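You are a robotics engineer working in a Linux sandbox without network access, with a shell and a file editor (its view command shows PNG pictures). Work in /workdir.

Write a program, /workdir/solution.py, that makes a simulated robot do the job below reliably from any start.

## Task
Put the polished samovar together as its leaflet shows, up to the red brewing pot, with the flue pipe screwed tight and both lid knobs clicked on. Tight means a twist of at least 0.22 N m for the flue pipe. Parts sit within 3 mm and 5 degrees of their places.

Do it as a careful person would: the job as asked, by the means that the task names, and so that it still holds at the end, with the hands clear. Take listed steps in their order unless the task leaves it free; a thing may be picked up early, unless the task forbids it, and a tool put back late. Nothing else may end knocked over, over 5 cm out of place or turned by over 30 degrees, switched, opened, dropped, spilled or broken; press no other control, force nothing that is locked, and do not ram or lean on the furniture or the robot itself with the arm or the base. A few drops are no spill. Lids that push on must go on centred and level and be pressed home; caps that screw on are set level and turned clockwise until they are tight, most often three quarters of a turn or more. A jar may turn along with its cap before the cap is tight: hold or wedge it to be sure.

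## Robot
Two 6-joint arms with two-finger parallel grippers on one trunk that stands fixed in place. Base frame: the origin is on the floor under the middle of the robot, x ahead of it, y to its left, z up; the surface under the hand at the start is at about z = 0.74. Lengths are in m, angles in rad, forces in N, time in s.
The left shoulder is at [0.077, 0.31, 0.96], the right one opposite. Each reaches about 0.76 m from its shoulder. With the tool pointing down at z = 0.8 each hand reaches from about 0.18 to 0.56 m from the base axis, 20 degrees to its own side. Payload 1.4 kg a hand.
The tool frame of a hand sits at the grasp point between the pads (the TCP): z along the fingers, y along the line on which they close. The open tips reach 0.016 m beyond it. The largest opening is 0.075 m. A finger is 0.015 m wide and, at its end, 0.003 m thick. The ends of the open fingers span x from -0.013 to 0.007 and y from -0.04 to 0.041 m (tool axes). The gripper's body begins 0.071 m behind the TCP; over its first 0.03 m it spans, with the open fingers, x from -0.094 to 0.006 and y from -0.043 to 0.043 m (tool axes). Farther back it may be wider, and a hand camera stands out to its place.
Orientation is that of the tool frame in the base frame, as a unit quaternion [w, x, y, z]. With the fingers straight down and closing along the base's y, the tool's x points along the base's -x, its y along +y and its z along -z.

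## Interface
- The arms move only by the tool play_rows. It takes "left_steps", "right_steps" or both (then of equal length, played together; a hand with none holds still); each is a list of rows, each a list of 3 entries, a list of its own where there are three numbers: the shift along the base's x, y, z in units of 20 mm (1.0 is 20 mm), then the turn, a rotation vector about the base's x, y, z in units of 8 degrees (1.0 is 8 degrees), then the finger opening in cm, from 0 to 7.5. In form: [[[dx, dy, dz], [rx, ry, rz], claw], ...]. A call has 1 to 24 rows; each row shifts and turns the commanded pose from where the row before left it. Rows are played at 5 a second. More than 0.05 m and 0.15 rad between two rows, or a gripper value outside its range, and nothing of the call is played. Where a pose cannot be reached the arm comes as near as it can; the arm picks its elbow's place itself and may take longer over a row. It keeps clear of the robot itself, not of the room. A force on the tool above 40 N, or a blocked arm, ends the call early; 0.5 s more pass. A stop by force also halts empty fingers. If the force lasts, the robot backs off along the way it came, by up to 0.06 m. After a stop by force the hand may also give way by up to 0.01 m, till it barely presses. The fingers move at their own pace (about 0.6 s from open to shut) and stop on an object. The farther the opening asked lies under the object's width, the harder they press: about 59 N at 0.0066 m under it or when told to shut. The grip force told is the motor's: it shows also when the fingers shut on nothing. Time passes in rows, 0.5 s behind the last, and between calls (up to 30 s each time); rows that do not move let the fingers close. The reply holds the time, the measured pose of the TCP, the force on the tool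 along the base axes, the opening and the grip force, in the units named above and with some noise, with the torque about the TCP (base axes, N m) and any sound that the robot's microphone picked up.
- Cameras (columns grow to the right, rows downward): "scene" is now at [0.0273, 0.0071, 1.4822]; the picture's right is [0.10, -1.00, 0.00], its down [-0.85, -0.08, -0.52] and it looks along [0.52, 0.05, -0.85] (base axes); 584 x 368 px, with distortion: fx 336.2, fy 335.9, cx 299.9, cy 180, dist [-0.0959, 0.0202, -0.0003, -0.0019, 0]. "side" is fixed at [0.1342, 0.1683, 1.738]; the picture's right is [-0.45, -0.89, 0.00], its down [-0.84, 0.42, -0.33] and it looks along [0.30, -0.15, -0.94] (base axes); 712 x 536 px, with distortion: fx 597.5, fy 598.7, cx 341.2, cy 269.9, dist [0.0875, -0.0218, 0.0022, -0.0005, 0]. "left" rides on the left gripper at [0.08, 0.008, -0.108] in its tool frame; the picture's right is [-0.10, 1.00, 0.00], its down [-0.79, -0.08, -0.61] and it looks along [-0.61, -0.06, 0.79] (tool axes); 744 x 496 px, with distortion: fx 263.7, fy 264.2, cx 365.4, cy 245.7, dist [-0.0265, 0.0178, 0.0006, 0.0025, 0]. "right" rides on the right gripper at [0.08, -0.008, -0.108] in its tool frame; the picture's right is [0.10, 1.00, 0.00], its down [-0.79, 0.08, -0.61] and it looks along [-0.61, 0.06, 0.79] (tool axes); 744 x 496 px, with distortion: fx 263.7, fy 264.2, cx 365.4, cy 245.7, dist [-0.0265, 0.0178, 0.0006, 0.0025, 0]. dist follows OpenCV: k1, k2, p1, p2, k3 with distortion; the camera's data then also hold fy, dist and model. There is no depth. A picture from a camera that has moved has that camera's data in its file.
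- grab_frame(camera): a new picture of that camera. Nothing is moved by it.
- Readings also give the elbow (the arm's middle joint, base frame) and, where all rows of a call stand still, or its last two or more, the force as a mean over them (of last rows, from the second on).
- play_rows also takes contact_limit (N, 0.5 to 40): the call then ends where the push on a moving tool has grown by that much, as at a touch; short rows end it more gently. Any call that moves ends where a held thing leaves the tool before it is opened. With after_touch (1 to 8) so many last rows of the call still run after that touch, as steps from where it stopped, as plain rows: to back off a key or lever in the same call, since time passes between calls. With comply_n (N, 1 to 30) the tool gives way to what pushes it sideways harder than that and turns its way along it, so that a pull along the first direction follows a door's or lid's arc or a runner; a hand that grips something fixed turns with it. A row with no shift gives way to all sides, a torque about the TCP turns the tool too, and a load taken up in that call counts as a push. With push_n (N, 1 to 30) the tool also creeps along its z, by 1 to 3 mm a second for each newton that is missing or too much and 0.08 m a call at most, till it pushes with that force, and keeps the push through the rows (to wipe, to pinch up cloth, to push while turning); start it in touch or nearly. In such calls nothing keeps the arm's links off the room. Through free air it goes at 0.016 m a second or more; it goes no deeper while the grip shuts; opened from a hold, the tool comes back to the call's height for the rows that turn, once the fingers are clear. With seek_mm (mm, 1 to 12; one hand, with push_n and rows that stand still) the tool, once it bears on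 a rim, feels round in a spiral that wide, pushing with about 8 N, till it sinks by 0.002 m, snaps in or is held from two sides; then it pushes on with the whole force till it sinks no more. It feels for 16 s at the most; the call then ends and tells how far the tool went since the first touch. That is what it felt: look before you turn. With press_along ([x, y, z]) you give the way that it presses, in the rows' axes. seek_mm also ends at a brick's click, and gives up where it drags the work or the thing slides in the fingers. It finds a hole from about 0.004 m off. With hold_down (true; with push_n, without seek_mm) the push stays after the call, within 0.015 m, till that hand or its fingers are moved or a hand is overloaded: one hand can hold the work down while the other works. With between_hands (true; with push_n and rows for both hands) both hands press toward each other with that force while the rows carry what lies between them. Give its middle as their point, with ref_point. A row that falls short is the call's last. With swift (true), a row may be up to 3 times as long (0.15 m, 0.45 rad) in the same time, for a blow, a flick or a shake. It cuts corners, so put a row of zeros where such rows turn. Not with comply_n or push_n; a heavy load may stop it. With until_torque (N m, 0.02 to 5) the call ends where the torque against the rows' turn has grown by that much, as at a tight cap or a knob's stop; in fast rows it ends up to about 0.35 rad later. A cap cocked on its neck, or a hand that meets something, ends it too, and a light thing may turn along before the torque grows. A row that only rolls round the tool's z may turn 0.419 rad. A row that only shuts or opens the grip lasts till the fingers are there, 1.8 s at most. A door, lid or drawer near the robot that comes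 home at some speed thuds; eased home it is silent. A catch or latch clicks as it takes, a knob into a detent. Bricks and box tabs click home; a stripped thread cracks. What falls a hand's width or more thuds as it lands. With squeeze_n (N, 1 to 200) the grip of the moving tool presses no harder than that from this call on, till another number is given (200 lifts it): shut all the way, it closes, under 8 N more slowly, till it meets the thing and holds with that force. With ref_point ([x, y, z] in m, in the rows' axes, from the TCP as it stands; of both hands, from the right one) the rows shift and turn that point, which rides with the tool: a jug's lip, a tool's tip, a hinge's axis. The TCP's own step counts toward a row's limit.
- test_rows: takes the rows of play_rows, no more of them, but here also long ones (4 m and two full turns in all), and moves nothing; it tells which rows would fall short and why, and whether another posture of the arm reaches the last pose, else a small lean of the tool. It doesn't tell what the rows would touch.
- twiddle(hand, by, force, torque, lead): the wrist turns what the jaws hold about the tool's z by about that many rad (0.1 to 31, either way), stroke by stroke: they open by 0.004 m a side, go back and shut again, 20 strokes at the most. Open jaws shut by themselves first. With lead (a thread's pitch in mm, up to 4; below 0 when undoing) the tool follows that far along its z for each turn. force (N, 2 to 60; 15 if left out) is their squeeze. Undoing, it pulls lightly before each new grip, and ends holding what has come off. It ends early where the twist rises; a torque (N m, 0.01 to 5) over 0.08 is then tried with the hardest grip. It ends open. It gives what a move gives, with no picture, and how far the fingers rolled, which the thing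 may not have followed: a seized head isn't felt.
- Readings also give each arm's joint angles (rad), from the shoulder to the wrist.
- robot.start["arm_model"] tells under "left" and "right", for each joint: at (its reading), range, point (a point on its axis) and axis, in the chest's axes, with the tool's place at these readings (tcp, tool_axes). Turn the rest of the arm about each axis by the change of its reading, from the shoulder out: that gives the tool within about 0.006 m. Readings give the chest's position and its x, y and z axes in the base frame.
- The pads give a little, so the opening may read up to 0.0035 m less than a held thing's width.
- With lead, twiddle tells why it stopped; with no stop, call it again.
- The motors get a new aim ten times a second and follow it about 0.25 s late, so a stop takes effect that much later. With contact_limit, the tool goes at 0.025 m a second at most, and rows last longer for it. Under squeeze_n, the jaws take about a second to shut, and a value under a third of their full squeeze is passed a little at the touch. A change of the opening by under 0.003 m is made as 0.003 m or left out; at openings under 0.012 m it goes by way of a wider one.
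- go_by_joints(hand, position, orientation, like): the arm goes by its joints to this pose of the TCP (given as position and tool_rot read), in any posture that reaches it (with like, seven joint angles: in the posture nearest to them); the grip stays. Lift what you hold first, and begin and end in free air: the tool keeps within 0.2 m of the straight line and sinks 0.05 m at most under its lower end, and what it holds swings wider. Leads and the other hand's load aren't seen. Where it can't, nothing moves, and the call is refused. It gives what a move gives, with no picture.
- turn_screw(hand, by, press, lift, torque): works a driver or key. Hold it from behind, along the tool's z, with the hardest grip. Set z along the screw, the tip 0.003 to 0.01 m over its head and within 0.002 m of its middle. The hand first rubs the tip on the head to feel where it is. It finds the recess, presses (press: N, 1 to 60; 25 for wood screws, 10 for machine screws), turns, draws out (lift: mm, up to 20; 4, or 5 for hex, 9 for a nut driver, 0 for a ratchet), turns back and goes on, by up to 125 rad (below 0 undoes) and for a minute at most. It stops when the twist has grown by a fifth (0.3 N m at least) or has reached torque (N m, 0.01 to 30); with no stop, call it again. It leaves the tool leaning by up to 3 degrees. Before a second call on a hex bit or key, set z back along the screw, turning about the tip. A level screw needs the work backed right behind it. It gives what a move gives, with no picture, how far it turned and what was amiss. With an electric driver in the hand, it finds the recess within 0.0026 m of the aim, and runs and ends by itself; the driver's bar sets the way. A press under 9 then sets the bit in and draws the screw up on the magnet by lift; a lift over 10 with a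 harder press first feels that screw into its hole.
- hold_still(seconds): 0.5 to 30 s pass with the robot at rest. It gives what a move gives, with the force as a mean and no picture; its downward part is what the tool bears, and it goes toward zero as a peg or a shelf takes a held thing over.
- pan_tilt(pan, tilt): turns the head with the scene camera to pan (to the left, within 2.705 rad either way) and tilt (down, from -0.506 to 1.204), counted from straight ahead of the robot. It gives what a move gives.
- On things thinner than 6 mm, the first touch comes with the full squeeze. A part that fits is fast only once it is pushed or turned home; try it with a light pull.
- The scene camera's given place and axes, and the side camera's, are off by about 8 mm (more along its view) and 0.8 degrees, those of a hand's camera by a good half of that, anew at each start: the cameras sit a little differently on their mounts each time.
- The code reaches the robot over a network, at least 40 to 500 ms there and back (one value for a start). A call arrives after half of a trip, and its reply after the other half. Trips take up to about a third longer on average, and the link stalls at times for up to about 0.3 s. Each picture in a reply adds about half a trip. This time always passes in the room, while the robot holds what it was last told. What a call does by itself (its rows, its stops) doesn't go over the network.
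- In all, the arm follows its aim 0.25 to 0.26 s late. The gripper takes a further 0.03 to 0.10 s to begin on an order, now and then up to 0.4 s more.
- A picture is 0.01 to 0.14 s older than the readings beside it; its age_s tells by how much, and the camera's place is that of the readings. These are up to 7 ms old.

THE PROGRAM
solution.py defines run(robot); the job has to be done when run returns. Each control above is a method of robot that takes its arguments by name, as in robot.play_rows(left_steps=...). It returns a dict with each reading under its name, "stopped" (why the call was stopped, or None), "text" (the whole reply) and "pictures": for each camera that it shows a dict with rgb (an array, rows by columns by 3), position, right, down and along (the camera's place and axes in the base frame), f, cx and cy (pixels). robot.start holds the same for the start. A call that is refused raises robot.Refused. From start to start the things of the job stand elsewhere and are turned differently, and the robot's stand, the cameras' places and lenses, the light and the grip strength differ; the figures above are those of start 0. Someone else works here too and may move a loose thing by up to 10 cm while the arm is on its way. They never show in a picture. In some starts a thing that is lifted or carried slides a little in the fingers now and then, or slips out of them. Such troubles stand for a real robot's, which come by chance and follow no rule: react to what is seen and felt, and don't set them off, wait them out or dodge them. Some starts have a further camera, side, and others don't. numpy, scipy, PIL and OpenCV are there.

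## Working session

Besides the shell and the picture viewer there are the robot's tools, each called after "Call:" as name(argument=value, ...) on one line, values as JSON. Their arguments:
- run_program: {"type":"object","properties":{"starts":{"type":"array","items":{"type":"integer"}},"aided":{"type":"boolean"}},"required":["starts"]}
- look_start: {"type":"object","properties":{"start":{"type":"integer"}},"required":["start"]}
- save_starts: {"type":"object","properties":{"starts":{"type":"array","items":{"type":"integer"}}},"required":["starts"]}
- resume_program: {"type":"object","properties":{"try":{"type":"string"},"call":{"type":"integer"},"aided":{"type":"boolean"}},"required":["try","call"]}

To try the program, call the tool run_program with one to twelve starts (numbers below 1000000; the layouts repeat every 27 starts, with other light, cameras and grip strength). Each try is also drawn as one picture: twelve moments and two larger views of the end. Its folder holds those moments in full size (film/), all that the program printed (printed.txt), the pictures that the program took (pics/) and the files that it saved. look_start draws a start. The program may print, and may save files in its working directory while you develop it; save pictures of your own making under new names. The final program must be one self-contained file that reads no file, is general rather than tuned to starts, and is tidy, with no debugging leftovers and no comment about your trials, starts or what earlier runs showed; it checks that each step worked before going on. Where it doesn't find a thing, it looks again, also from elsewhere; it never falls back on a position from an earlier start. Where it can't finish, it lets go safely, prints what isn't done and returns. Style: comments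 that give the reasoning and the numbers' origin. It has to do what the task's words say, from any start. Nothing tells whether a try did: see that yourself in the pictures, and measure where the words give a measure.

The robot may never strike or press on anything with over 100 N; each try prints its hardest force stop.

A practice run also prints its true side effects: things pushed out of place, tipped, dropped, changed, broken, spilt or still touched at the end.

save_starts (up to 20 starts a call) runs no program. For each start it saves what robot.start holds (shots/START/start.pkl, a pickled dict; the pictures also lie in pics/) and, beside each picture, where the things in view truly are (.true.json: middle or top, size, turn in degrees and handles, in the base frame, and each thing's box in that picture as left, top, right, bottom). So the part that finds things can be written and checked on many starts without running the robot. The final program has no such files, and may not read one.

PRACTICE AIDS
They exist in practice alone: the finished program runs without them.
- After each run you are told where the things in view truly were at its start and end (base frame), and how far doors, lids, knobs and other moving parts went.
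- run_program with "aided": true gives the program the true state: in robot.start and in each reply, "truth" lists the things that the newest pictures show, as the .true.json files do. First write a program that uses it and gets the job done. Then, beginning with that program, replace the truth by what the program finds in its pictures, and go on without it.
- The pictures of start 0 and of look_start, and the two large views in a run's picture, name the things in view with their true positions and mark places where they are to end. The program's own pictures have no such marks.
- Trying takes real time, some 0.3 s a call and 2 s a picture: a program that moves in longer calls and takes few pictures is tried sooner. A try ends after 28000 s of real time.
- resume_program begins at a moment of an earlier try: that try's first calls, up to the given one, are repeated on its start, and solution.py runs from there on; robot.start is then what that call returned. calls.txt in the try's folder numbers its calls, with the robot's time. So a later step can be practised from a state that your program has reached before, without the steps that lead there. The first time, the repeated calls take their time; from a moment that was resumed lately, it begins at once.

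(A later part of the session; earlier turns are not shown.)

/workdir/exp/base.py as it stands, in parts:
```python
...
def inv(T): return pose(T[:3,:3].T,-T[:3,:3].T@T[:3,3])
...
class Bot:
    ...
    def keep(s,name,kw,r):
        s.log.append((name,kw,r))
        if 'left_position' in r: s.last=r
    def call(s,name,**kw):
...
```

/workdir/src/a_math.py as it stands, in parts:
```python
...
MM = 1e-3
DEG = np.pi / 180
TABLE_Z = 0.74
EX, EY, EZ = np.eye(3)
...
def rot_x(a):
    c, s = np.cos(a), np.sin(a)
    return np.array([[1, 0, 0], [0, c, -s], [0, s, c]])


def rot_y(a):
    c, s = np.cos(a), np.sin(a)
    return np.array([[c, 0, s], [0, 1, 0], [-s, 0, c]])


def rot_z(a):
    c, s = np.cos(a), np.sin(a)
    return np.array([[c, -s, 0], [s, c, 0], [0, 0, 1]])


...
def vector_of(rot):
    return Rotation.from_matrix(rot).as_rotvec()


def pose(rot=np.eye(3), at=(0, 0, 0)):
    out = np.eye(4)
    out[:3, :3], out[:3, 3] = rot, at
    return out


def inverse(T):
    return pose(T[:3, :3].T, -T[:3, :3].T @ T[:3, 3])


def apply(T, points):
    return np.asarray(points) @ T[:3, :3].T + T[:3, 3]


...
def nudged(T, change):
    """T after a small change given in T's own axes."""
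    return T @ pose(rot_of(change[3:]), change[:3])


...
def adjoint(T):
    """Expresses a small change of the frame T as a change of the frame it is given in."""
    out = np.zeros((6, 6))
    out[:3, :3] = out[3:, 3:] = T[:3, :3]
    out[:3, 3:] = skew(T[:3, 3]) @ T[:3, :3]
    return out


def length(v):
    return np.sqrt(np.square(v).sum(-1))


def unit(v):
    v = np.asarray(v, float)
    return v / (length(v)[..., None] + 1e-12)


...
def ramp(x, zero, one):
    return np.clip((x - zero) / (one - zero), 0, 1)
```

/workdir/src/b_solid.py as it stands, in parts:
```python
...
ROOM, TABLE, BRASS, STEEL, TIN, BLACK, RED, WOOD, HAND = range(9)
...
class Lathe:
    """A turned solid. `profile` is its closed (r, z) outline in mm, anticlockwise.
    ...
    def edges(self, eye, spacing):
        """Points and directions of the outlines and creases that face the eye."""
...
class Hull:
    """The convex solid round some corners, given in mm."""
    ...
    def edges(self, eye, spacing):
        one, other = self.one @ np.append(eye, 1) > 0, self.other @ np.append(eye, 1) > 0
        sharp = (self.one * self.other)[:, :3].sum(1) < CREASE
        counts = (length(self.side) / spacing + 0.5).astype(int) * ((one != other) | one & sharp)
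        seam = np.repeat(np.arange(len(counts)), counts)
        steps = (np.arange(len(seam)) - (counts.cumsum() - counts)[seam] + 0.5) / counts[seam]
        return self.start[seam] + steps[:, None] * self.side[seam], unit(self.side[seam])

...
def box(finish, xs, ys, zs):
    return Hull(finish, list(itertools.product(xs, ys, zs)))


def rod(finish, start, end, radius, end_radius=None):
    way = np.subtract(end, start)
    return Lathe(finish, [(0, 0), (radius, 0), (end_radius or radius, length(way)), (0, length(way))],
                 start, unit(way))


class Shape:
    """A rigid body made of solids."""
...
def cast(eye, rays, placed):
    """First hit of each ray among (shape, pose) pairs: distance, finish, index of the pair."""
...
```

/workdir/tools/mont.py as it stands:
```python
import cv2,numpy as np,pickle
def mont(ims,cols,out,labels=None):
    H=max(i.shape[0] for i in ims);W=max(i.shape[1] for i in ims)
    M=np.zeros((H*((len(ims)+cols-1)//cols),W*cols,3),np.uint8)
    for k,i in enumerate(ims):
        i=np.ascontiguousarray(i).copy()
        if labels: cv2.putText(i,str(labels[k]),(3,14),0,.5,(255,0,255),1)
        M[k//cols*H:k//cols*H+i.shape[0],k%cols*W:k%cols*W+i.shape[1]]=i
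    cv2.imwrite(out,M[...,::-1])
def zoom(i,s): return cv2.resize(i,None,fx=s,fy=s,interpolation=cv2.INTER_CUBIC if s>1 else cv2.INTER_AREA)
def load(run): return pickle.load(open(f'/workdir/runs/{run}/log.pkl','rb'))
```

View /workdir/tmp/a.png

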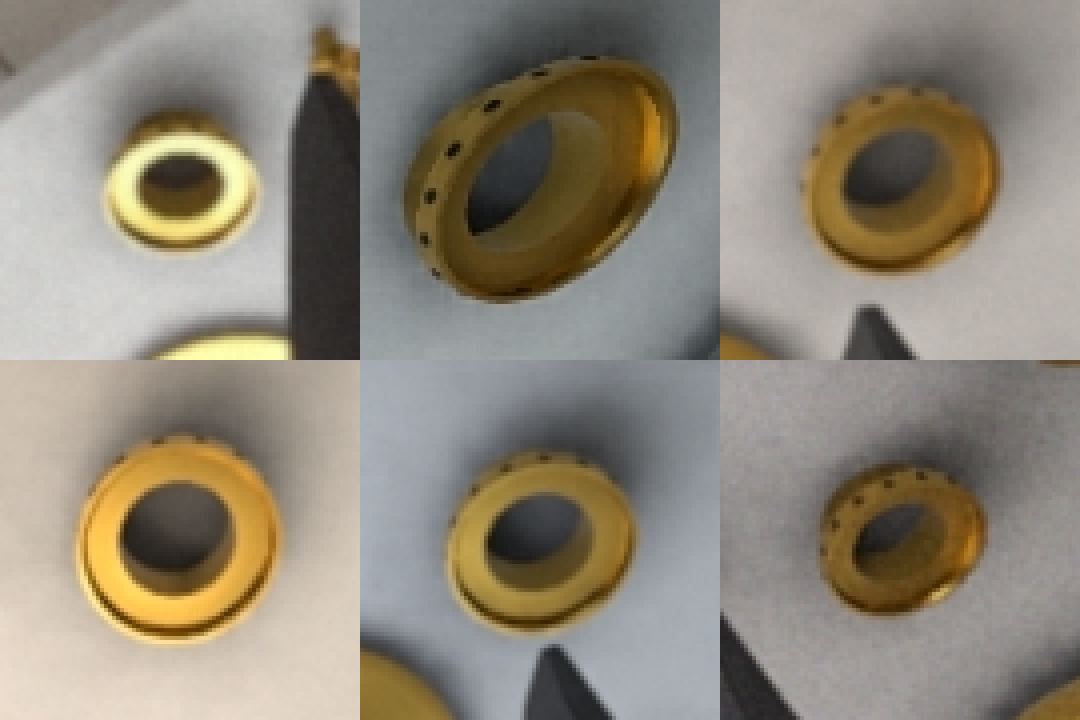

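```bash
cd /workdir; cat > src/e_picture.py <<'E'
# ----------------------------------------------------------------------------
# Pictures, and fitting a shape's edges to them
# ----------------------------------------------------------------------------

# Mean and spread of each finish in (log brightness, yellowness, redness), with the table top as white.
LOOKS = np.array([(-0.2, 0.03, 0.03), (-0.25, 0, 0), (-0.3, 0.48, 0.25), (-0.35, -0.05, -0.03),
                  (-0.9, 0, 0), (-1.1, 0, 0.02), (-0.9, 0.03, 1.1), (-0.35, 0.22, 0.26),
                  (-1.0, 0, 0)])
LOOKS_SPREAD = np.array([(0.4, 0.08, 0.08), (0.25, 0.05, 0.05), (0.6, 0.13, 0.2), (0.4, 0.05, 0.05),
                         (0.6, 0.07, 0.07), (0.3, 0.08, 0.08), (0.6, 0.1, 0.35), (0.3, 0.05, 0.1),
                         (0.3, 0.08, 0.08)])


class Picture:
    def __init__(self, data):
        self.rgb = rgb = data["rgb"].astype(np.float32)
        self.size = np.array(rgb.shape[1::-1])
        self.focal = np.array([data["f"], data.get("fy", data["f"])])
        self.middle = np.array([data["cx"], data["cy"]])
        self.dist = np.array(data.get("dist", np.zeros(5)), float)
        axes = np.column_stack([data["right"], data["down"], data["along"]])
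        self.told = pose(Rotation.from_matrix(axes).as_matrix(), data["position"])
        r, g, b = np.moveaxis(cv2.GaussianBlur(rgb, (0, 0), 0.55) / self._white(), -1, 0)
        grey = 0.3 * r + 0.59 * g + 0.11 * b
        self.plain = np.dstack([grey, g - b, r - g])
        self.looks = np.dstack([np.log(grey + 0.03), (g - b) / (grey + 0.1), (r - g) / (grey + 0.1)])

    def _white(self):
        """The commonest pale colour where the table should be."""
        pixels = self.grid(8)
        rays = self.rays(pixels) @ self.told[:3, :3].T
        spots = on_level(self.told[:3, 3], rays, TABLE_Z)
        colours = self.rgb[pixels[:, 1], pixels[:, 0]]
        pale = (colours.min(1) > np.maximum(0.65 * colours.max(1), 70)) & (colours.max(1) < 250)
        table = pale & (np.abs(spots[:, :2] - [0.48, 0.2]) < [0.25, 0.55]).all(1)
        colours = colours[table if table.sum() > 150 else pale if pale.any() else slice(None)]
        level = colours.sum(1)
        return np.median(colours[level >= np.median(level)], 0) + 1

    def grid(self, step):
        return np.mgrid[0:self.size[1]:step, 0:self.size[0]:step].reshape(2, -1).T[:, ::-1]

    def project(self, points):
        """Pixels of points given in the camera's frame."""
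        xy = np.clip(points[..., :2] / np.maximum(points[..., 2:], 1e-3), -2, 2)
        x, y, r2 = xy[..., 0], xy[..., 1], np.square(xy).sum(-1)
        k1, k2, p1, p2, k3 = self.dist
        bent = np.stack([2 * p1 * x * y + p2 * (r2 + 2 * x * x),
                         p1 * (r2 + 2 * y * y) + 2 * p2 * x * y], -1)
        return (xy * (1 + r2 * (k1 + r2 * (k2 + r2 * k3)))[..., None] + bent) * self.focal + self.middle

    def rays(self, pixels):
        ideal = (np.asarray(pixels, float).reshape(-1, 1, 2) - self.middle) / self.focal
        xy = cv2.undistortPoints(ideal, np.eye(3), self.dist)[:, 0]
        return unit(np.column_stack([xy, np.ones(len(xy))]))

    def holds(self, pixels, border=0):
        return ((pixels >= border) & (pixels <= self.size - 1 - border)).all(-1)


def on_level(eye, rays, z):
    return eye + rays * ((z - eye[2]) / np.minimum(rays[:, 2:], -1e-6))


def sampled(image, pixels):
    """Interpolated values of an image at an (n, m, 2) array of pixels."""
    return cv2.remap(image, pixels.astype(np.float32), None, cv2.INTER_LINEAR,
                     borderMode=cv2.BORDER_REPLICATE)


class Outline:
    """The edge points that one of the `placed` shapes should show in a picture."""

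    def __init__(self, picture, camera, placed, which):
        shape, T = placed[which]
        seen_as = inverse(camera) @ T
        pixel = length(apply(seen_as, shape.centre)) / picture.focal[0]
        self.spacing = np.clip(shape.radius / pixel / 20, 1.5, 3.5)
        local, ways = shape.edges(inverse(seen_as)[:3, 3], self.spacing * pixel)
        points = apply(seen_as, local)
        keep = picture.holds(picture.project(points), 4) & (points[:, 2] > 0.02)
        local, points, ways = local[keep], points[keep], ways[keep] @ seen_as[:3, :3].T
        pixels, depth = picture.project(points), length(points)
        slope = np.stack([picture.project(points + 1e-5 * e) - pixels for e in np.eye(3)], -1) / 1e-5
        normals = unit(np.einsum("nij,nj->ni", slope, ways)[:, ::-1] * [1, -1])
        rate = np.einsum("ni,nij->nj", normals, slope)  # px along the normal for each m of shift

        # Rays through the point and to either side tell whether it shows, and between what.
        aside = 1.3 * rate / (np.square(rate).sum(1, keepdims=True) + 1)
        rays = unit(np.vstack([points, points - aside, points + aside])) @ camera[:3, :3].T
        t, finish, owner = (a.reshape(3, -1) for a in cast(camera[:3, 3], rays, placed))
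        own = owner[1:] == which
        covered = (t[0] < depth - 1.2 * MM) | (~own & (t[1:] < depth - 2 * MM)).any(0)
        keep = ~covered & own.any(0)

        self.local, self.pixels, self.normals = local[keep], pixels[keep], normals[keep]
        self.finish = finish[1:, keep]
        self.outward = np.sign(t[2] - t[1])[keep] * (np.abs(t[2] - t[1]) > 3 * MM)[keep]
        rate = rate[keep] @ seen_as[:3, :3]
        self.jacobian = np.hstack([rate, np.cross(self.local, rate)])
        # The mix of the three looks that tells the two sides apart best, scaled to give 1.
        step = LOOKS[self.finish[1]] - LOOKS[self.finish[0]]
        mix = step / np.square(LOOKS_SPREAD[self.finish]).sum(0)
        power = (mix * step).sum(1)
        self.signed = power > 2.5
        self.mix = np.where(self.signed[:, None], mix / (power[:, None] + 1e-9), [2.5, 0, 0])

    def evidence(self, before, after, pick=slice(None)):
        """0 to 1: how much the looks on the two sides are those of the expected edge."""
        step = np.einsum("nmi,ni->nm", after - before, self.mix[pick])
        return np.where(self.signed[pick, None], ramp(step, 0.1, 0.55), ramp(np.abs(step), 0.08, 0.4))

    def best_shift(self, picture, spread):
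        """The shift in pixels that lays the outline best on the picture; `spread` is its covariance."""
        reach = np.clip(3.5 * np.sqrt(np.diag(spread)), 3, 60)
        stride = np.clip(reach.max() / 20, 1, 2)
        shifts = np.mgrid[-reach[0]:reach[0]:stride, -reach[1]:reach[1]:stride].reshape(2, -1).T
        pick = slice(None, None, len(self.pixels) // 150 + 1)
        pixels, aside = self.pixels[pick, None] + shifts, 2 * self.normals[pick, None]
        found = self.evidence(sampled(picture.looks, pixels - aside),
                              sampled(picture.looks, pixels + aside), pick)
        score = np.average(found, 0, np.where(self.signed[pick], 1, 0.3))
        odd = np.einsum("ni,ij,nj->n", shifts, np.linalg.inv(spread + np.eye(2)), shifts)
        return shifts[np.argmax(score - 0.01 * odd)]

    def candidates(self, picture, reach):
        """Offsets along each normal at which the picture has a fitting edge, and their weights."""
        offsets = np.arange(-int(2 * reach) - 4, int(2 * reach) + 5) / 2
        line = self.pixels[:, None] + offsets[:, None] * self.normals[:, None]
        across = self.normals[:, None, ::-1] * [1, -1]
        plain, looks = (sum(sampled(image, line + k * across) for k in (-1, 0, 1)) / 3
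                        for image in (picture.plain, picture.looks))
        # Colour is blurred over some pixels and brightness is not: the one picks, the other places.
        steep = length((plain[:, 2:] - plain[:, :-2]) * [1, 0.8, 0.6])
        left, mid, right = steep[:, 2:-4], steep[:, 3:-3], steep[:, 4:-2]
        wide = self.evidence(looks[:, :-8], looks[:, 8:])
        narrow = self.evidence(looks[:, 2:-6], looks[:, 6:-2])
        weight = np.where(self.signed[:, None], wide, narrow) * mid / (mid + 0.04)
        weight *= (mid > left) & (mid >= right)
        exact = offsets[4:-4] + np.clip(0.25 * (right - left) / (2 * mid - left - right + 1e-9), -1, 1)
        best = np.argsort(-weight / (1 + (exact / reach) ** 2), 1)[:, :4]
        return np.take_along_axis(exact, best, 1), np.take_along_axis(weight, best, 1)


def matched(offsets, weights, expected, blur):
    """Each point's likely edge offset, and how sure the match is, at a tolerance of `blur` px."""
    near = weights * np.exp(-0.5 * np.square((offsets - expected[:, None]) / blur))
    total = near.sum(1)
    return (near * offsets).sum(1) / (total + 1e-12), total / (total + 0.15)


E
cat > exp/models.py <<'E'
# parametric models for offline refinement: P(name, initial, sigma)
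import json,os
PV=json.load(open('/workdir/exp/params.json')) if os.path.exists('/workdir/exp/params.json') else {}
PINFO={}
_cur=[None]
def P(n,v,s=2.):
    k=_cur[0]+'.'+n;PINFO[k]=(v,s);return PV.get(k,v)
def prof(tag,pts):
    # numbers stay fixed, 1-tuples are free
    return [tuple((P(f'{tag}{i}{"rz"[j]}',c[0]) if isinstance(c,list) else c) for j,c in enumerate(p)) for i,p in enumerate(pts)]
def m_foot():
    R=P('R',60,.1);pr=P('pr',27);pz=P('pz',37);br=P('br',21);bz=P('bz',45);sr=P('sr',4);ch=P('ch',1.5)
    fr=P('fr',45)/2**.5
    return Shape(Lathe(BRASS,prof('a',[(0,P('z0',9)),(R,P('z0',9)),(R,P('z1',12)),([22],[28]),([20],[31]),(pr,[35]),(pr,pz),(br,pz),(br,bz-ch),(br-ch,bz),(sr,bz,STEEL),(sr,71,STEEL),(sr-1,72,STEEL),(0,72)])),
      *[Lathe(BLACK,[(0,0),(4,0),(7,3),(7,8),(0,8)],(x*fr,y*fr,0)) for x in(-1,1) for y in(-1,1)])
def m_ring():
    R=P('R',27,.15);H=P('H',24,.2);r=P('r',22.5);c=P('c',1.5);c2=P('c2',1.5)
    return Shape(Lathe(BRASS,[(r+c,0),(R,0),(R,H),(r+c,H),(r,H-c2),(r,c2)]))
def m_urn():
    R=P('R',60,.3);H=P('H',112,.2);ri=P('ri',55);rb=P('rb',58);fz=P('fz',8);hr=P('hr',5)
    body=Lathe(BRASS,prof('a',[(hr,0),(20,0),(21,P('sz',5)),(P('sr',30),P('sz',5)),([48],[16]),(rb,[34]),(rb,[104]),(R,[108]),(R,H),(P('rt',56),H,TIN),(ri,H-2,TIN),(ri,34,TIN),(45,18,TIN),(28,fz,TIN),(hr,fz,BLACK)]))
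    y0=P('y0',21);y1=P('y1',24);zt=P('zt',98);zs=P('zs',90);x0=P('x0',80);x1=P('x1',87);x2=P('x2',91,.3);zb=P('zb',87);zr=P('zr',78);xk=P('xk',72)
    S=[]
    for sx in(-1,1):
        for sy in(-1,1):
            for poly in ([(52,zr),(xk,zb),(xk,zt),(52,zt)],[(xk,zb),(x0,zb),(x0,zt-1.5),(x0-1.5,zt),(xk,zt)],[(x0,zb),(x1,zb),(x1,zs),(x0,zs)],[(x1,zb),(x2,zb),(x2,zt),(x1+1.5,zt),(x1,zt-1.5)]):
                S.append(Hull(BRASS,[(sx*x,sy*y,z) for x,z in poly for y in(y0,y1)]))
    ty=P('ty',90);tz=P('tz',38);tr=P('tr',9);t0=P('t0',29);t1=P('t1',49);th=P('th',5)
    S+=[Lathe(BRASS,[(0,t0),(tr-2,t0),(tr,t0+2),(tr,t1),(P('tc',6),t1),(th,t1-1),(th,t0+3),(0,t0+3)],(0,-ty,0)),
        rod(BRASS,(0,-56,tz),(0,-ty+7,tz),P('pr',4.5)),rod(BRASS,(0,-ty-7,tz),(0,-P('sy',108),P('sz1',38)),P('spr',3.5)),rod(BRASS,(0,-P('sy',108),P('sz1',38)),(0,-P('sy2',111),P('sz2',28)),P('spr2',3))]
    return Shape(body,*S)
def m_pipe():
    R=P('R',17,.2);H=P('H',136,.3);h=P('h',5)
    return Shape(Lathe(STEEL,[(0,20,BLACK),(h,20,BLACK),(h,0),(R,0),(R,H-P('c',1)),(R-P('c',1),H),(0,H)]))
def m_lid():
    R=P('R',60,.2);H=P('H',26,.3);ri=P('ri',18);rc=P('rc',22);z0=P('z0',5);px=P('px',42)
    return Shape(Lathe(BRASS,prof('a',[(ri,P('zi',12)),(50,4),(50,0),(54,0),(54,z0),(R,z0),(R,P('z1',7)),(rc,P('zc',18)),(rc,H),(ri+P('c',1),H),(ri,H-P('c',1))])),
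      *[Lathe(BRASS,[(0,8),(P('br',6),8),(P('br',6),P('bz',14)),(P('pr',2.5),P('bz',14)),(P('pr',2.5),P('pz',22)-.7),(P('pr',2.5)-.7,P('pz',22)),(0,P('pz',22))],(s*px,0,0)) for s in(-1,1)])
def m_knob():
    H=P('H',19,.3)
    return Shape(Lathe(BLACK,prof('a',[(0,0),([6],0),([8],[6]),(P('R',9,.2),[12]),([8],[16.5]),([5],H),(0,H)])))
def m_crown():
    H=P('H',29,.3);R=P('R',30.5,.2);ri=P('ri',18);ro=P('ro',22);fz=P('fz',22)
    return Shape(Lathe(BRASS,prof('a',[(ri+1.5,0),(ro,0),(ro,[15]),([29],[20]),(R,H),([28],H),([26],fz),(ri,fz),(ri,1.5)])))
def m_pot():
    H=P('H',58,.3);rn=P('rn',21);ri=P('ri',17.5);rf=P('rf',24)
    body=Lathe(RED,prof('a',[(0,0),(rf,0),(rf,[7]),([31],[14]),([35],[22]),(P('R',36,.3),[30]),([34],[40]),([29],[48]),(rn,[54]),(rn,P('Hn',57)),(ri,P('Hn',57),TIN),(ri,52,TIN),(32,36,TIN),(30,18,TIN),(20,4,TIN),(0,4)]))
    sp=prof('s',[([-33],[25]),([-45],[33]),([-51],[47]),([-57],[56])]);rs=[P(f'sr{i}',v) for i,v in enumerate((6.5,5,4,3))]
    hd=prof('h',[([30],[44]),([52],[45]),([59],[40]),([60],[30]),([53],[21]),([33],[18])]);hr=P('hr',3.7)
    return Shape(body,*[rod(RED,(a[0],0,a[1]),(b[0],0,b[1]),r0,r1) for a,b,r0,r1 in zip(sp,sp[1:],rs,rs[1:])],*[rod(RED,(a[0],0,a[1]),(b[0],0,b[1]),hr) for a,b in zip(hd,hd[1:])])
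def m_cap():
    H=P('H',29,.3);R=P('R',23,.2);z0=P('z0',6);kr=P('kr',7)
    return Shape(Lathe(RED,prof('a',[(0,0),(16,0),(16,z0),(R,z0),(R,[7.5]),([12],[13]),([4],[15]),([4],[18]),(kr,[21]),(kr,[27]),([4],H),(0,H)])))
def m_key():
    sr=P('sr',4.3);cz=P('cz',19);cr=P('cr',8.5,.2);t=P('t',2.5);lr=P('lr',6.7);lz=P('lz',38);li=P('li',3)
    ring=[(li,-t),(lr,-t),(lr,t),(li,t)]
    return Shape(Lathe(BRASS,[(0,0),(sr-1,0),(sr,1),(sr,cz),(cr,cz),(cr,P('c1',21)),(4,P('c2',23)),(0,P('c2',23))]),box(BRASS,(-P('w',3.5),P('w',3.5)),(-t,t),(22,43)),
       *[Lathe(BRASS,ring,at,EY) for at in ((-(P('W',15.5,.2)-lr),0,lz),(P('W',15.5,.2)-lr,0,lz),(0,0,P('H',55,.3)-lr))])
def m_handle():
    L=P('L',27,.2);pr=P('pr',2.7);b=P('b',19);re=P('re',5.5);R=P('R',8.5,.2);m=P('m',6);r2=P('r2',7.5);m2=P('m2',13,.1)
    return Shape(Lathe(BLACK,[(0,-L,BRASS),(pr,-L,BRASS),(pr,-b),(re,-b),(r2,-m2),(R,-m),(R,m),(r2,m2),(re,b),(pr,b,BRASS),(pr,L,BRASS),(0,L)]))
def m_holder():
    t=P('t',4);S=[box(WOOD,(-92,92),(-32,32),(0,t)),box(WOOD,(-P('b0',80),-P('b1',40)),(-P('by',20),P('by',20)),(t,26))]
    y0=P('y0',21);y1=P('y1',24);w=P('w',10);g=P('g',3.5);h=P('h',22);s=P('s',14)
    for c in(0,60):
        for sy in(-1,1):
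            ys=(sy*y0,sy*y1);S+=[box(WOOD,(c-w,c-g),ys,(t,h)),box(WOOD,(c+g,c+w),ys,(t,h)),box(WOOD,(c-g,c+g),ys,(t,s))]
    return Shape(*S)
KIND={'samovar foot':'foot','vent ring':'ring','samovar urn':'urn','flue pipe':'pipe','samovar lid':'lid','lid knob':'knob','samovar crown':'crown','red brewing pot':'pot','brewing pot lid':'cap','tap key':'key','samovar handle':'handle','polishing holder':'holder'}
def build(k): _cur[0]=k;return globals()['m_'+k]()
def true_pose(t):
    k=KIND[t['name']];R=rot_z(t['yaw']*DEG);c=np.array(t['centre'])
    if k=='handle': return pose(R@rot_x(np.pi/2),c)
    if k=='pipe':
        if t['tilt']<80: return None
        R=R@rot_y(np.pi/2);return pose(R,c-R@[0,0,.068])
    if t['tilt']>1: return None
    c=c-R@{'urn':[0,-.027,0],'pot':[.002,0,0]}.get(k,[0,0,0]);c[2]=t['foot_top_z'][0]
    return pose(R,c)
E
cat > tools/vis0.py <<'E'
import sys,pickle,time
sys.path.insert(0,'/workdir/tools')
from mont import *
for f in ('src/a_math.py','src/b_solid.py','src/e_picture.py','exp/models.py'): exec(compile(open('/workdir/'+f).read(),f,'exec'))
np.set_printoptions(precision=2,suppress=True,linewidth=170)
SH={k:build(k) for k in KIND.values()}
def rough_hand(h):
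    s=1 if h=='left' else -1
    S=[Hull(HAND,[(x,y*sg,z) for x,y,z in [(-12,30,22),(12,30,22),(-12,48,22),(12,48,22),(14,30,-75),(14,70,-75),(-95,30,-75),(-95,70,-75),(-40,30,0)]]) for sg in(-1,1)]
    r=np.array([-.0985*s,.9951,0]);a=unit([-.6087,-.0603*s,.7911]);r=unit(r-a*(r@a))
    return Shape(*S,box(HAND,(-100,15),(-65,65),(-200,-52))),inverse(pose(np.column_stack([r,np.cross(a,r),a]),[.08,.008*s,-.108]))
RH={h:rough_hand(h) for h in('left','right')}
def frames(run):
    out=[];L=load(run)
    for i,(n,kw,r) in enumerate(L):
        if 'left_position' in r: last=r
        for h,p in r.get('pictures',{}).items():
            if h not in RH: continue
            ob=[(KIND[t['name']],true_pose(t)) for t in r['truth'] if t['name'] in KIND]
            out.append(dict(run=run,i=i,h=h,data=p,ob=[o for o in ob if o[1] is not None],read={k:v for k,v in last.items() if k.startswith(h)}))
    return out
def placed_of(F,cam): return [(SH[k],T) for k,T in F['ob']]+[(RH[F['h']][0],cam@RH[F['h']][1])]
def outlines(F,pic,cam):
    pl=placed_of(F,cam);O=[]
    for k in range(len(F['ob'])):
        d=length(apply(pl[k][1],pl[k][0].centre)-cam[:3,3])
        if d>.5: continue
        o=Outline(pic,cam,pl,k);o.k=k
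        if len(o.pixels)>10: O.append(o)
    return O
def fitcam(F,cam=None):
    pic=Picture(F['data'])
    sched=(3,1.5,.7)
    if cam is None:
        cam=pic.told;O=outlines(F,pic,cam);sched=(8,5,3,1.5,.7)
        if not O: return cam,0
        best=(-1,0)
        pts=[apply(inverse(cam)@F['ob'][o.k][1],o.local[::4]) for o in O]
        G=np.array([(a,b,c) for a in np.arange(-8,8.1,.7) for b in np.arange(-8,8.1,.7) for c in(-3,0,3)])*DEG
        Rs=Rotation.from_rotvec(G).as_matrix();sc=0
        for o,p in zip(O,pts):
            px=pic.project(np.einsum('nj,gji->ngi',p,Rs));a=4*o.normals[::4,None]
            sc=sc+(o.evidence(sampled(pic.looks,px-a),sampled(pic.looks,px+a),slice(None,None,4))*o.signed[::4,None]).sum(0)/np.sqrt(len(p))
        cam=nudged(cam,np.r_[0,0,0,G[np.argmax(sc)]])
    for blur in sched:
        O=outlines(F,pic,cam)
        if not O: return cam,0
        J=np.vstack([-o.jacobian@adjoint(inverse(F['ob'][o.k][1])@cam) for o in O]);C=[o.candidates(pic,2.5*blur+1) for o in O]
        off=np.vstack([c[0] for c in C]);w=np.vstack([c[1] for c in C]);sg=np.concatenate([o.signed for o in O]);d=np.zeros(6)
        for it in range(8):
            y,q=matched(off,w,J@d,blur);q2=q*np.where(sg,1,.3 if blur<2 else .05)
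            d=np.linalg.solve(J.T@(J*q2[:,None])+np.diag([1e4]*3+[400]*3),J.T@(q2*y))
        cam=nudged(cam,d)
    return cam,q[sg].mean()
def overlay(F,cam,kind=None,S=500,pad=12):
    pic=Picture(F['data']);O=[o for o in outlines(F,pic,cam) if kind in(None,F['ob'][o.k][0])]
    if kind: O=[max(O,key=lambda o:len(o.pixels))]
    px=np.vstack([o.pixels for o in O]);lo=px.min(0)-pad;hi=px.max(0)+pad;s=S/(hi-lo).max();c=(lo+hi)/2
    M=np.array([[-s,0,S/2+s*c[0]],[0,-s,S/2+s*c[1]]]);im=cv2.warpAffine(F['data']['rgb'],M,(S,S),flags=cv2.INTER_CUBIC)
    for o in O:
        for p,sg in zip(o.pixels,o.signed): cv2.circle(im,tuple(np.round((M[:,:2]@p+M[:,2])*16).astype(int)),14,(0,255,255) if sg else (255,0,255),-1,cv2.LINE_AA,4)
    return im
E
cat > tmp/f1.py <<'E'
exec(open('/workdir/tools/vis0.py').read())
FR=frames('005_start0')+frames('006_start0')
t0=time.time()
for F in FR:
    F['cam'],F['q']=fitcam(F);told=Picture(F['data']).told
    tool=F['cam']@RH[F['h']][1];t2=told@RH[F['h']][1]
    if F['q']>.35: print(F['run'][:3],F['i'],F['h'][0],round(F['q'],2),((tool-t2)[:3,3]*1e3).round(1),(vector_of(tool[:3,:3]@t2[:3,:3].T)/DEG).round(1))
print(time.time()-t0,len(FR))
pickle.dump(FR,open('tmp/FR.pkl','wb'))
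E
python tmp/f1.py
```

```text
005 0 r 0.7 [12.1  1.7 -1.4] [-1.7  4.3 -1. ]
005 0 l 0.7 [-5. -7. 10.] [-1.3  0.4  2.8]
005 11 l 0.58 [-1.9 -7.6  4.7] [-0.3  1.5  2.6]
005 13 l 0.58 [-4.1  4.9  3.7] [-0.6  2.   2.7]
005 16 l 0.62 [ 8.9 -4.6  4.3] [-1.1  1.7  3.2]
005 18 l 0.56 [-4.  -5.9  1.9] [-1.3  1.   2.3]
005 20 l 0.44 [-4.4 -5.6 -2. ] [-2.   0.8  1.6]
005 23 l 0.64 [-1.9 13.   3.4] [0.4 1.3 3.2]
005 26 l 0.7 [ 3.9 -4.1  3.8] [-0.2  1.7  2.8]
005 28 l 0.58 [-8.3  3.2  0.6] [-0.4  1.4  2.8]
005 30 l 0.53 [-7.4  3.9 -3.3] [-1.2  1.9  1.9]
005 34 l 0.6 [-2.1 -6.1  5.7] [-0.8  1.9  3.1]
005 36 l 0.6 [-6.   3.6  5.4] [1.1 1.3 2.2]
005 39 l 0.59 [ 8.6 -6.3  7.2] [-1.8  0.7  2.6]
005 41 l 0.59 [-4.8 -7.1  2.7] [-1.6  1.5  3.1]
005 43 l 0.58 [-6.  -7.4  0.4] [-2.   1.3  2.6]
005 45 l 0.71 [ 2.2 -7.3 12.2] [0.7 1.6 2.8]
005 47 l 0.63 [-2.6 -1.4  2.7] [-0.7  0.8  3.1]
005 49 l 0.5 [-4.9 -2.4  3.7] [-0.6  1.6  3. ]
005 52 l 0.52 [-9.2  1.9  0.2] [-0.8  1.3  2.5]
005 56 r 0.57 [ 10.9 -12.7 -10.5] [-1.   4.2 -0. ]
005 59 r 0.53 [ -4.9  -7.8 -13.1] [-2.1  4.8 -1.4]
005 61 r 0.57 [ 7.6 -0.7 -8.5] [-1.5  4.4  0.1]
005 63 r 0.55 [  9.8   0.5 -12.4] [-1.6  4.3  0.4]
005 66 r 0.4 [ 17.9 -14.6  -3.7] [-6.   3.6 -0.9]
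005 69 r 0.68 [  2.  -18.8 -12.5] [-4.6  5.1 -0.3]
005 71 r 0.57 [ 9.  -7.3 -8.8] [-3.4  4.5  0.5]
005 73 r 0.59 [ 11.   -2.8 -13.7] [-3.5  4.1 -0. ]
005 77 r 0.58 [ 9.3  4.  -0.8] [-1.3  5.3 -0.6]
005 79 r 0.59 [ 9.2 -6.9 -8.2] [-0.5  4.3 -0.5]
005 82 r 0.58 [-5.  -3.1 -8.1] [-2.   5.2 -0.7]
005 84 r 0.57 [ 6.   2.8 -5.7] [-0.9  4.5 -0.5]
005 86 r 0.48 [  7.9   3.8 -11.3] [-0.7  4.2 -0.3]
005 88 r 0.55 [9.  2.9 0.3] [-0.9  3.6 -0.6]
005 91 r 0.61 [ 8.1  4.3 -4.6] [-0.3  4.4 -0.5]
005 93 r 0.51 [ 8.  -7.3 -9.5] [ 0.3  4.3 -0.3]
005 96 r 0.55 [ -5.9  -0.4 -13.1] [-0.7  4.4 -0.4]
005 98 r 0.57 [ 8.8  4.2 -8.1] [-0.1  4.1 -0.1]
005 100 r 0.49 [ 10.3   4.6 -11.5] [-0.1  4.2  0.1]
005 103 r 0.61 [  6.8  -8.4 -10.3] [ 0.9  4.2 -0.2]
005 106 r 0.48 [ -5.6   1.2 -11.6] [-0.4  5.4 -0.1]
005 108 r 0.62 [ 8.8  5.1 -9.5] [0.4 4.3 0.1]
005 110 r 0.64 [ 10.9   5.4 -12.8] [0.3 4.2 0.5]
005 113 r 0.61 [-13.1  -2.  -13.7] [-0.8  4.4 -0.4]
005 115 r 0.54 [  9.3   4.1 -13.6] [-0.1  4.2  0.4]
006 0 r 0.7 [12.1  1.7 -1.4] [-1.7  4.3 -1. ]
006 0 l 0.7 [-4.8 -7.3  9.8] [-1.3  0.5  2.9]
006 6 l 0.67 [-4.9  2.5  6.5] [0.9 1.2 3. ]
006 10 l 0.61 [-4.  -2.7  3.8] [0.7 0.9 2.7]
006 14 l 0.68 [ 1.9 -3.3  5.1] [0.5 1.1 2.7]
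006 18 l 0.61 [-6.3  9.2  3. ] [0.8 0.6 3.1]
006 22 l 0.68 [ 0.1 14.   3.4] [0.8 1.1 3.1]
006 26 l 0.67 [ 1.3 12.6  2.4] [1.1 0.5 3.2]
006 31 l 0.56 [-7.8  1.6 -2.9] [-1.3  2.6  1.4]
006 35 l 0.41 [  0.9 -18.   -1.6] [-3.8  1.5  1.3]
006 39 l 0.59 [-10.6  -4.5  -3. ] [-2.1 -0.3  1.4]
006 52 r 0.43 [  9.3   3.1 -11.8] [-1.1  4.1 -0.3]
006 56 r 0.51 [ 11.2   9.9 -11. ] [1.2 4.1 0.4]
006 60 r 0.54 [ 4.8 18.7 -3.9] [ 2.4  3.9 -0.5]
27.893829345703125 74<string>:54: RuntimeWarning: Mean of empty slice.
numpy/_core/_methods.py:144: RuntimeWarning: invalid value encountered in scalar divide
  ret = ret.dtype.type(ret / rcount)
```

```bash
cd /workdir; cat > tmp/f2.py <<'E'
exec(open('/workdir/tools/vis0.py').read())
FR=pickle.load(open('tmp/FR.pkl','rb'));D={(int(F['run'][:3]),F['i']):F for F in FR}
sel=eval(sys.argv[1])
mont([overlay(D[r,i],D[r,i]['cam'],k,400) for r,i,k in sel],4,'tmp/a.png',sel)
E
python tmp/f2.py "[(5,20,'urn'),(5,13,'urn'),(6,35,'urn'),(6,31,'urn'),(5,30,'foot'),(6,31,'foot'),(5,63,'lid'),(6,31,'crown'),(6,60,'pot'),(6,56,'cap'),(6,56,'key'),(6,31,'knob'),(5,115,'holder'),(5,113,'handle'),(5,52,'pipe'),(5,43,'ring')]"
```

```text
Traceback (most recent call last):
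  File "/workdir/tmp/f2.py", line 4, in <module>
    mont([overlay(D[r,i],D[r,i]['cam'],k,400) for r,i,k in sel],4,'tmp/a.png',sel)
          ~~~~~~~^^^^^^^^^^^^^^^^^^^^^^^^^^^^
  File "<string>", line 57, in overlay
ValueError: max() iterable argument is empty
```

View /workdir/tmp/a.png

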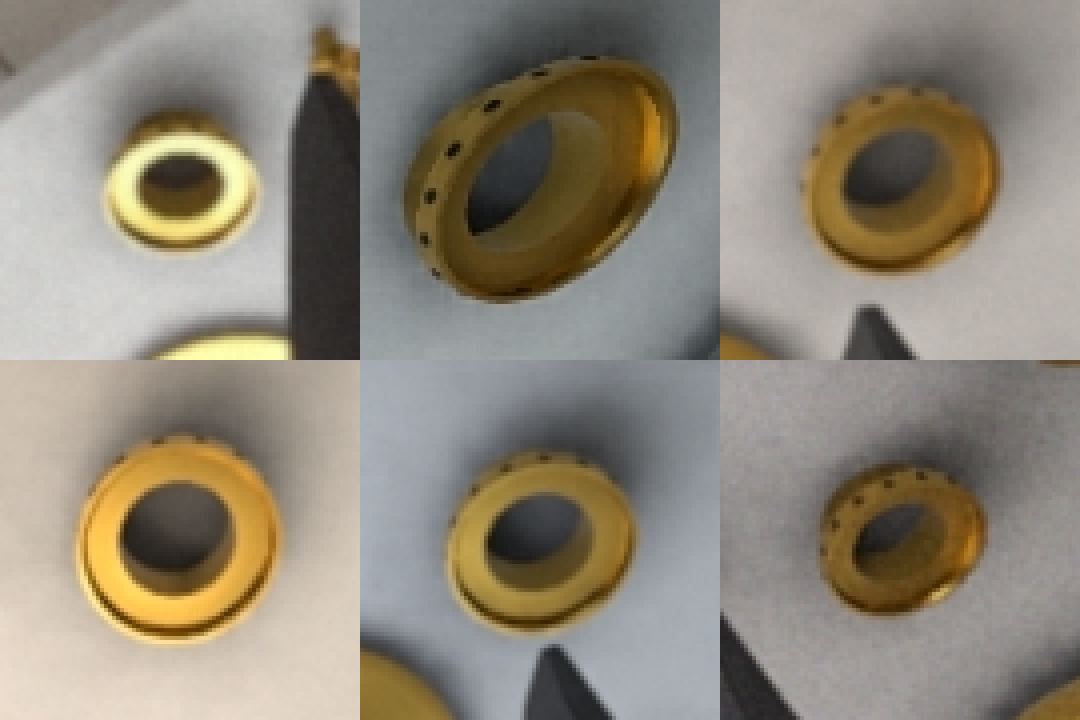

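```bash
cd /workdir; python - <<'E'
s=open('tools/vis0.py').read()
s=s.replace("for t in r['truth'] if t['name'] in KIND]","for t in near_truth(L,i)]")
s=s.replace("def frames(run):","""def near_truth(L,i):
    out=[]
    for j in sorted(range(len(L)),key=lambda j:abs(j-i)):
        if not L[j][2].get('pictures'): continue
        for t in L[j][2]['truth']:
            if t['name'] not in KIND: continue
            same=[u for u in out if u['name']==t['name']]
            if not same or (len(same)==1 and KIND[t['name']] in('knob','handle') and length(np.subtract(same[0]['centre'],t['centre']))>.04): out.append(t)
    if not any(u['name']=='polishing holder' for u in out):
        H=[u for u in out if u['name']=='samovar handle']
        if len(H)==2:
            u=min(H,key=lambda u:np.dot(u['centre'],rot_z(u['yaw']*DEG)[:,0]));out.append(dict(u,name='polishing holder',tilt=0,foot_top_z=[.74]))
    return out
def frames(run):""")
open('tools/vis0.py','w').write(s)
E
python tmp/f1.py >/dev/null 2>&1
python tmp/f2.py "[(5,20,'urn'),(5,13,'urn'),(6,35,'urn'),(6,31,'urn'),(5,30,'foot'),(6,31,'foot'),(5,63,'lid'),(6,31,'crown'),(6,60,'pot'),(6,56,'cap'),(6,56,'key'),(6,31,'knob'),(5,115,'holder'),(5,113,'handle'),(5,52,'pipe'),(5,43,'ring')]"
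```

```text
Traceback (most recent call last):
  File "/workdir/tmp/f2.py", line 4, in <module>
    mont([overlay(D[r,i],D[r,i]['cam'],k,400) for r,i,k in sel],4,'tmp/a.png',sel)
          ~~~~~~~^^^^^^^^^^^^^^^^^^^^^^^^^^^^
  File "<string>", line 70, in overlay
ValueError: max() iterable argument is empty
```

View /workdir/tmp/a.png

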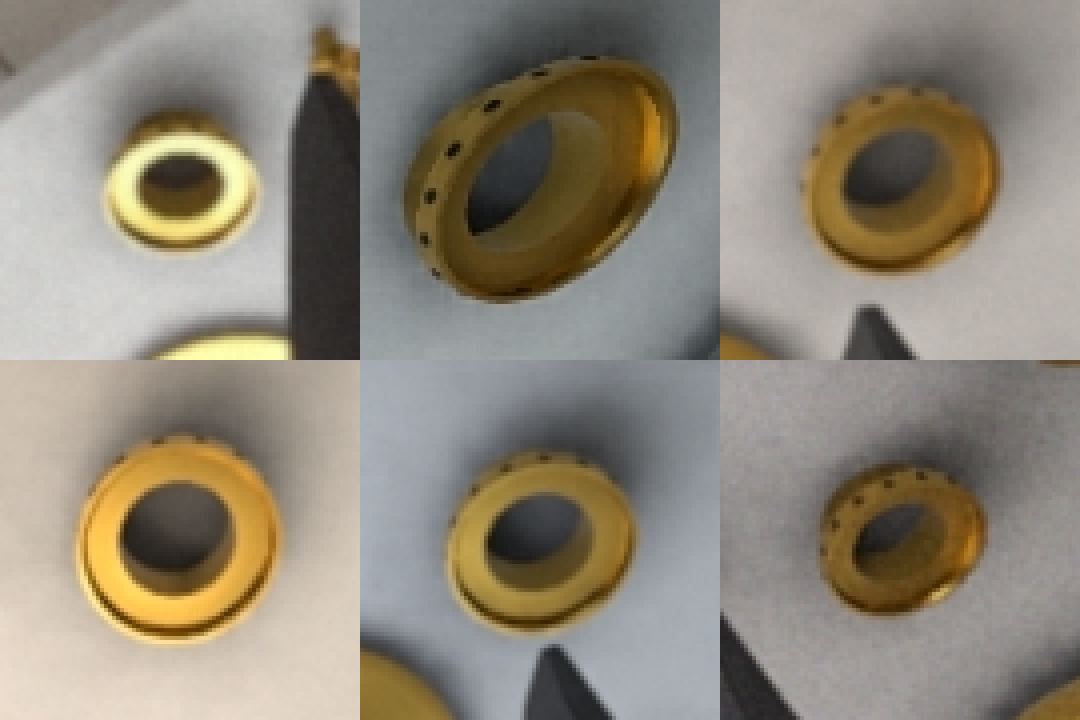

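```bash
cd /workdir; sed -i "s/^    if kind: O=\[max/    if not O: print('none',F['i'],kind,[o[0] for o in F['ob']]);return np.zeros((S,S,3),np.uint8)\n    if kind: O=[max/" tools/vis0.py
rm tmp/a.png; python tmp/f2.py "[(5,20,'urn'),(5,13,'urn'),(6,35,'urn'),(6,31,'urn'),(5,30,'foot'),(6,31,'foot'),(5,63,'lid'),(6,31,'crown'),(6,60,'pot'),(6,56,'cap'),(6,56,'key'),(6,31,'knob'),(5,115,'holder'),(5,113,'handle'),(5,52,'pipe'),(5,43,'ring')]"
```

```text
none 31 urn ['foot', 'ring', 'key', 'handle', 'handle', 'lid', 'crown', 'pot', 'cap', 'pipe', 'knob', 'knob', 'holder']
```

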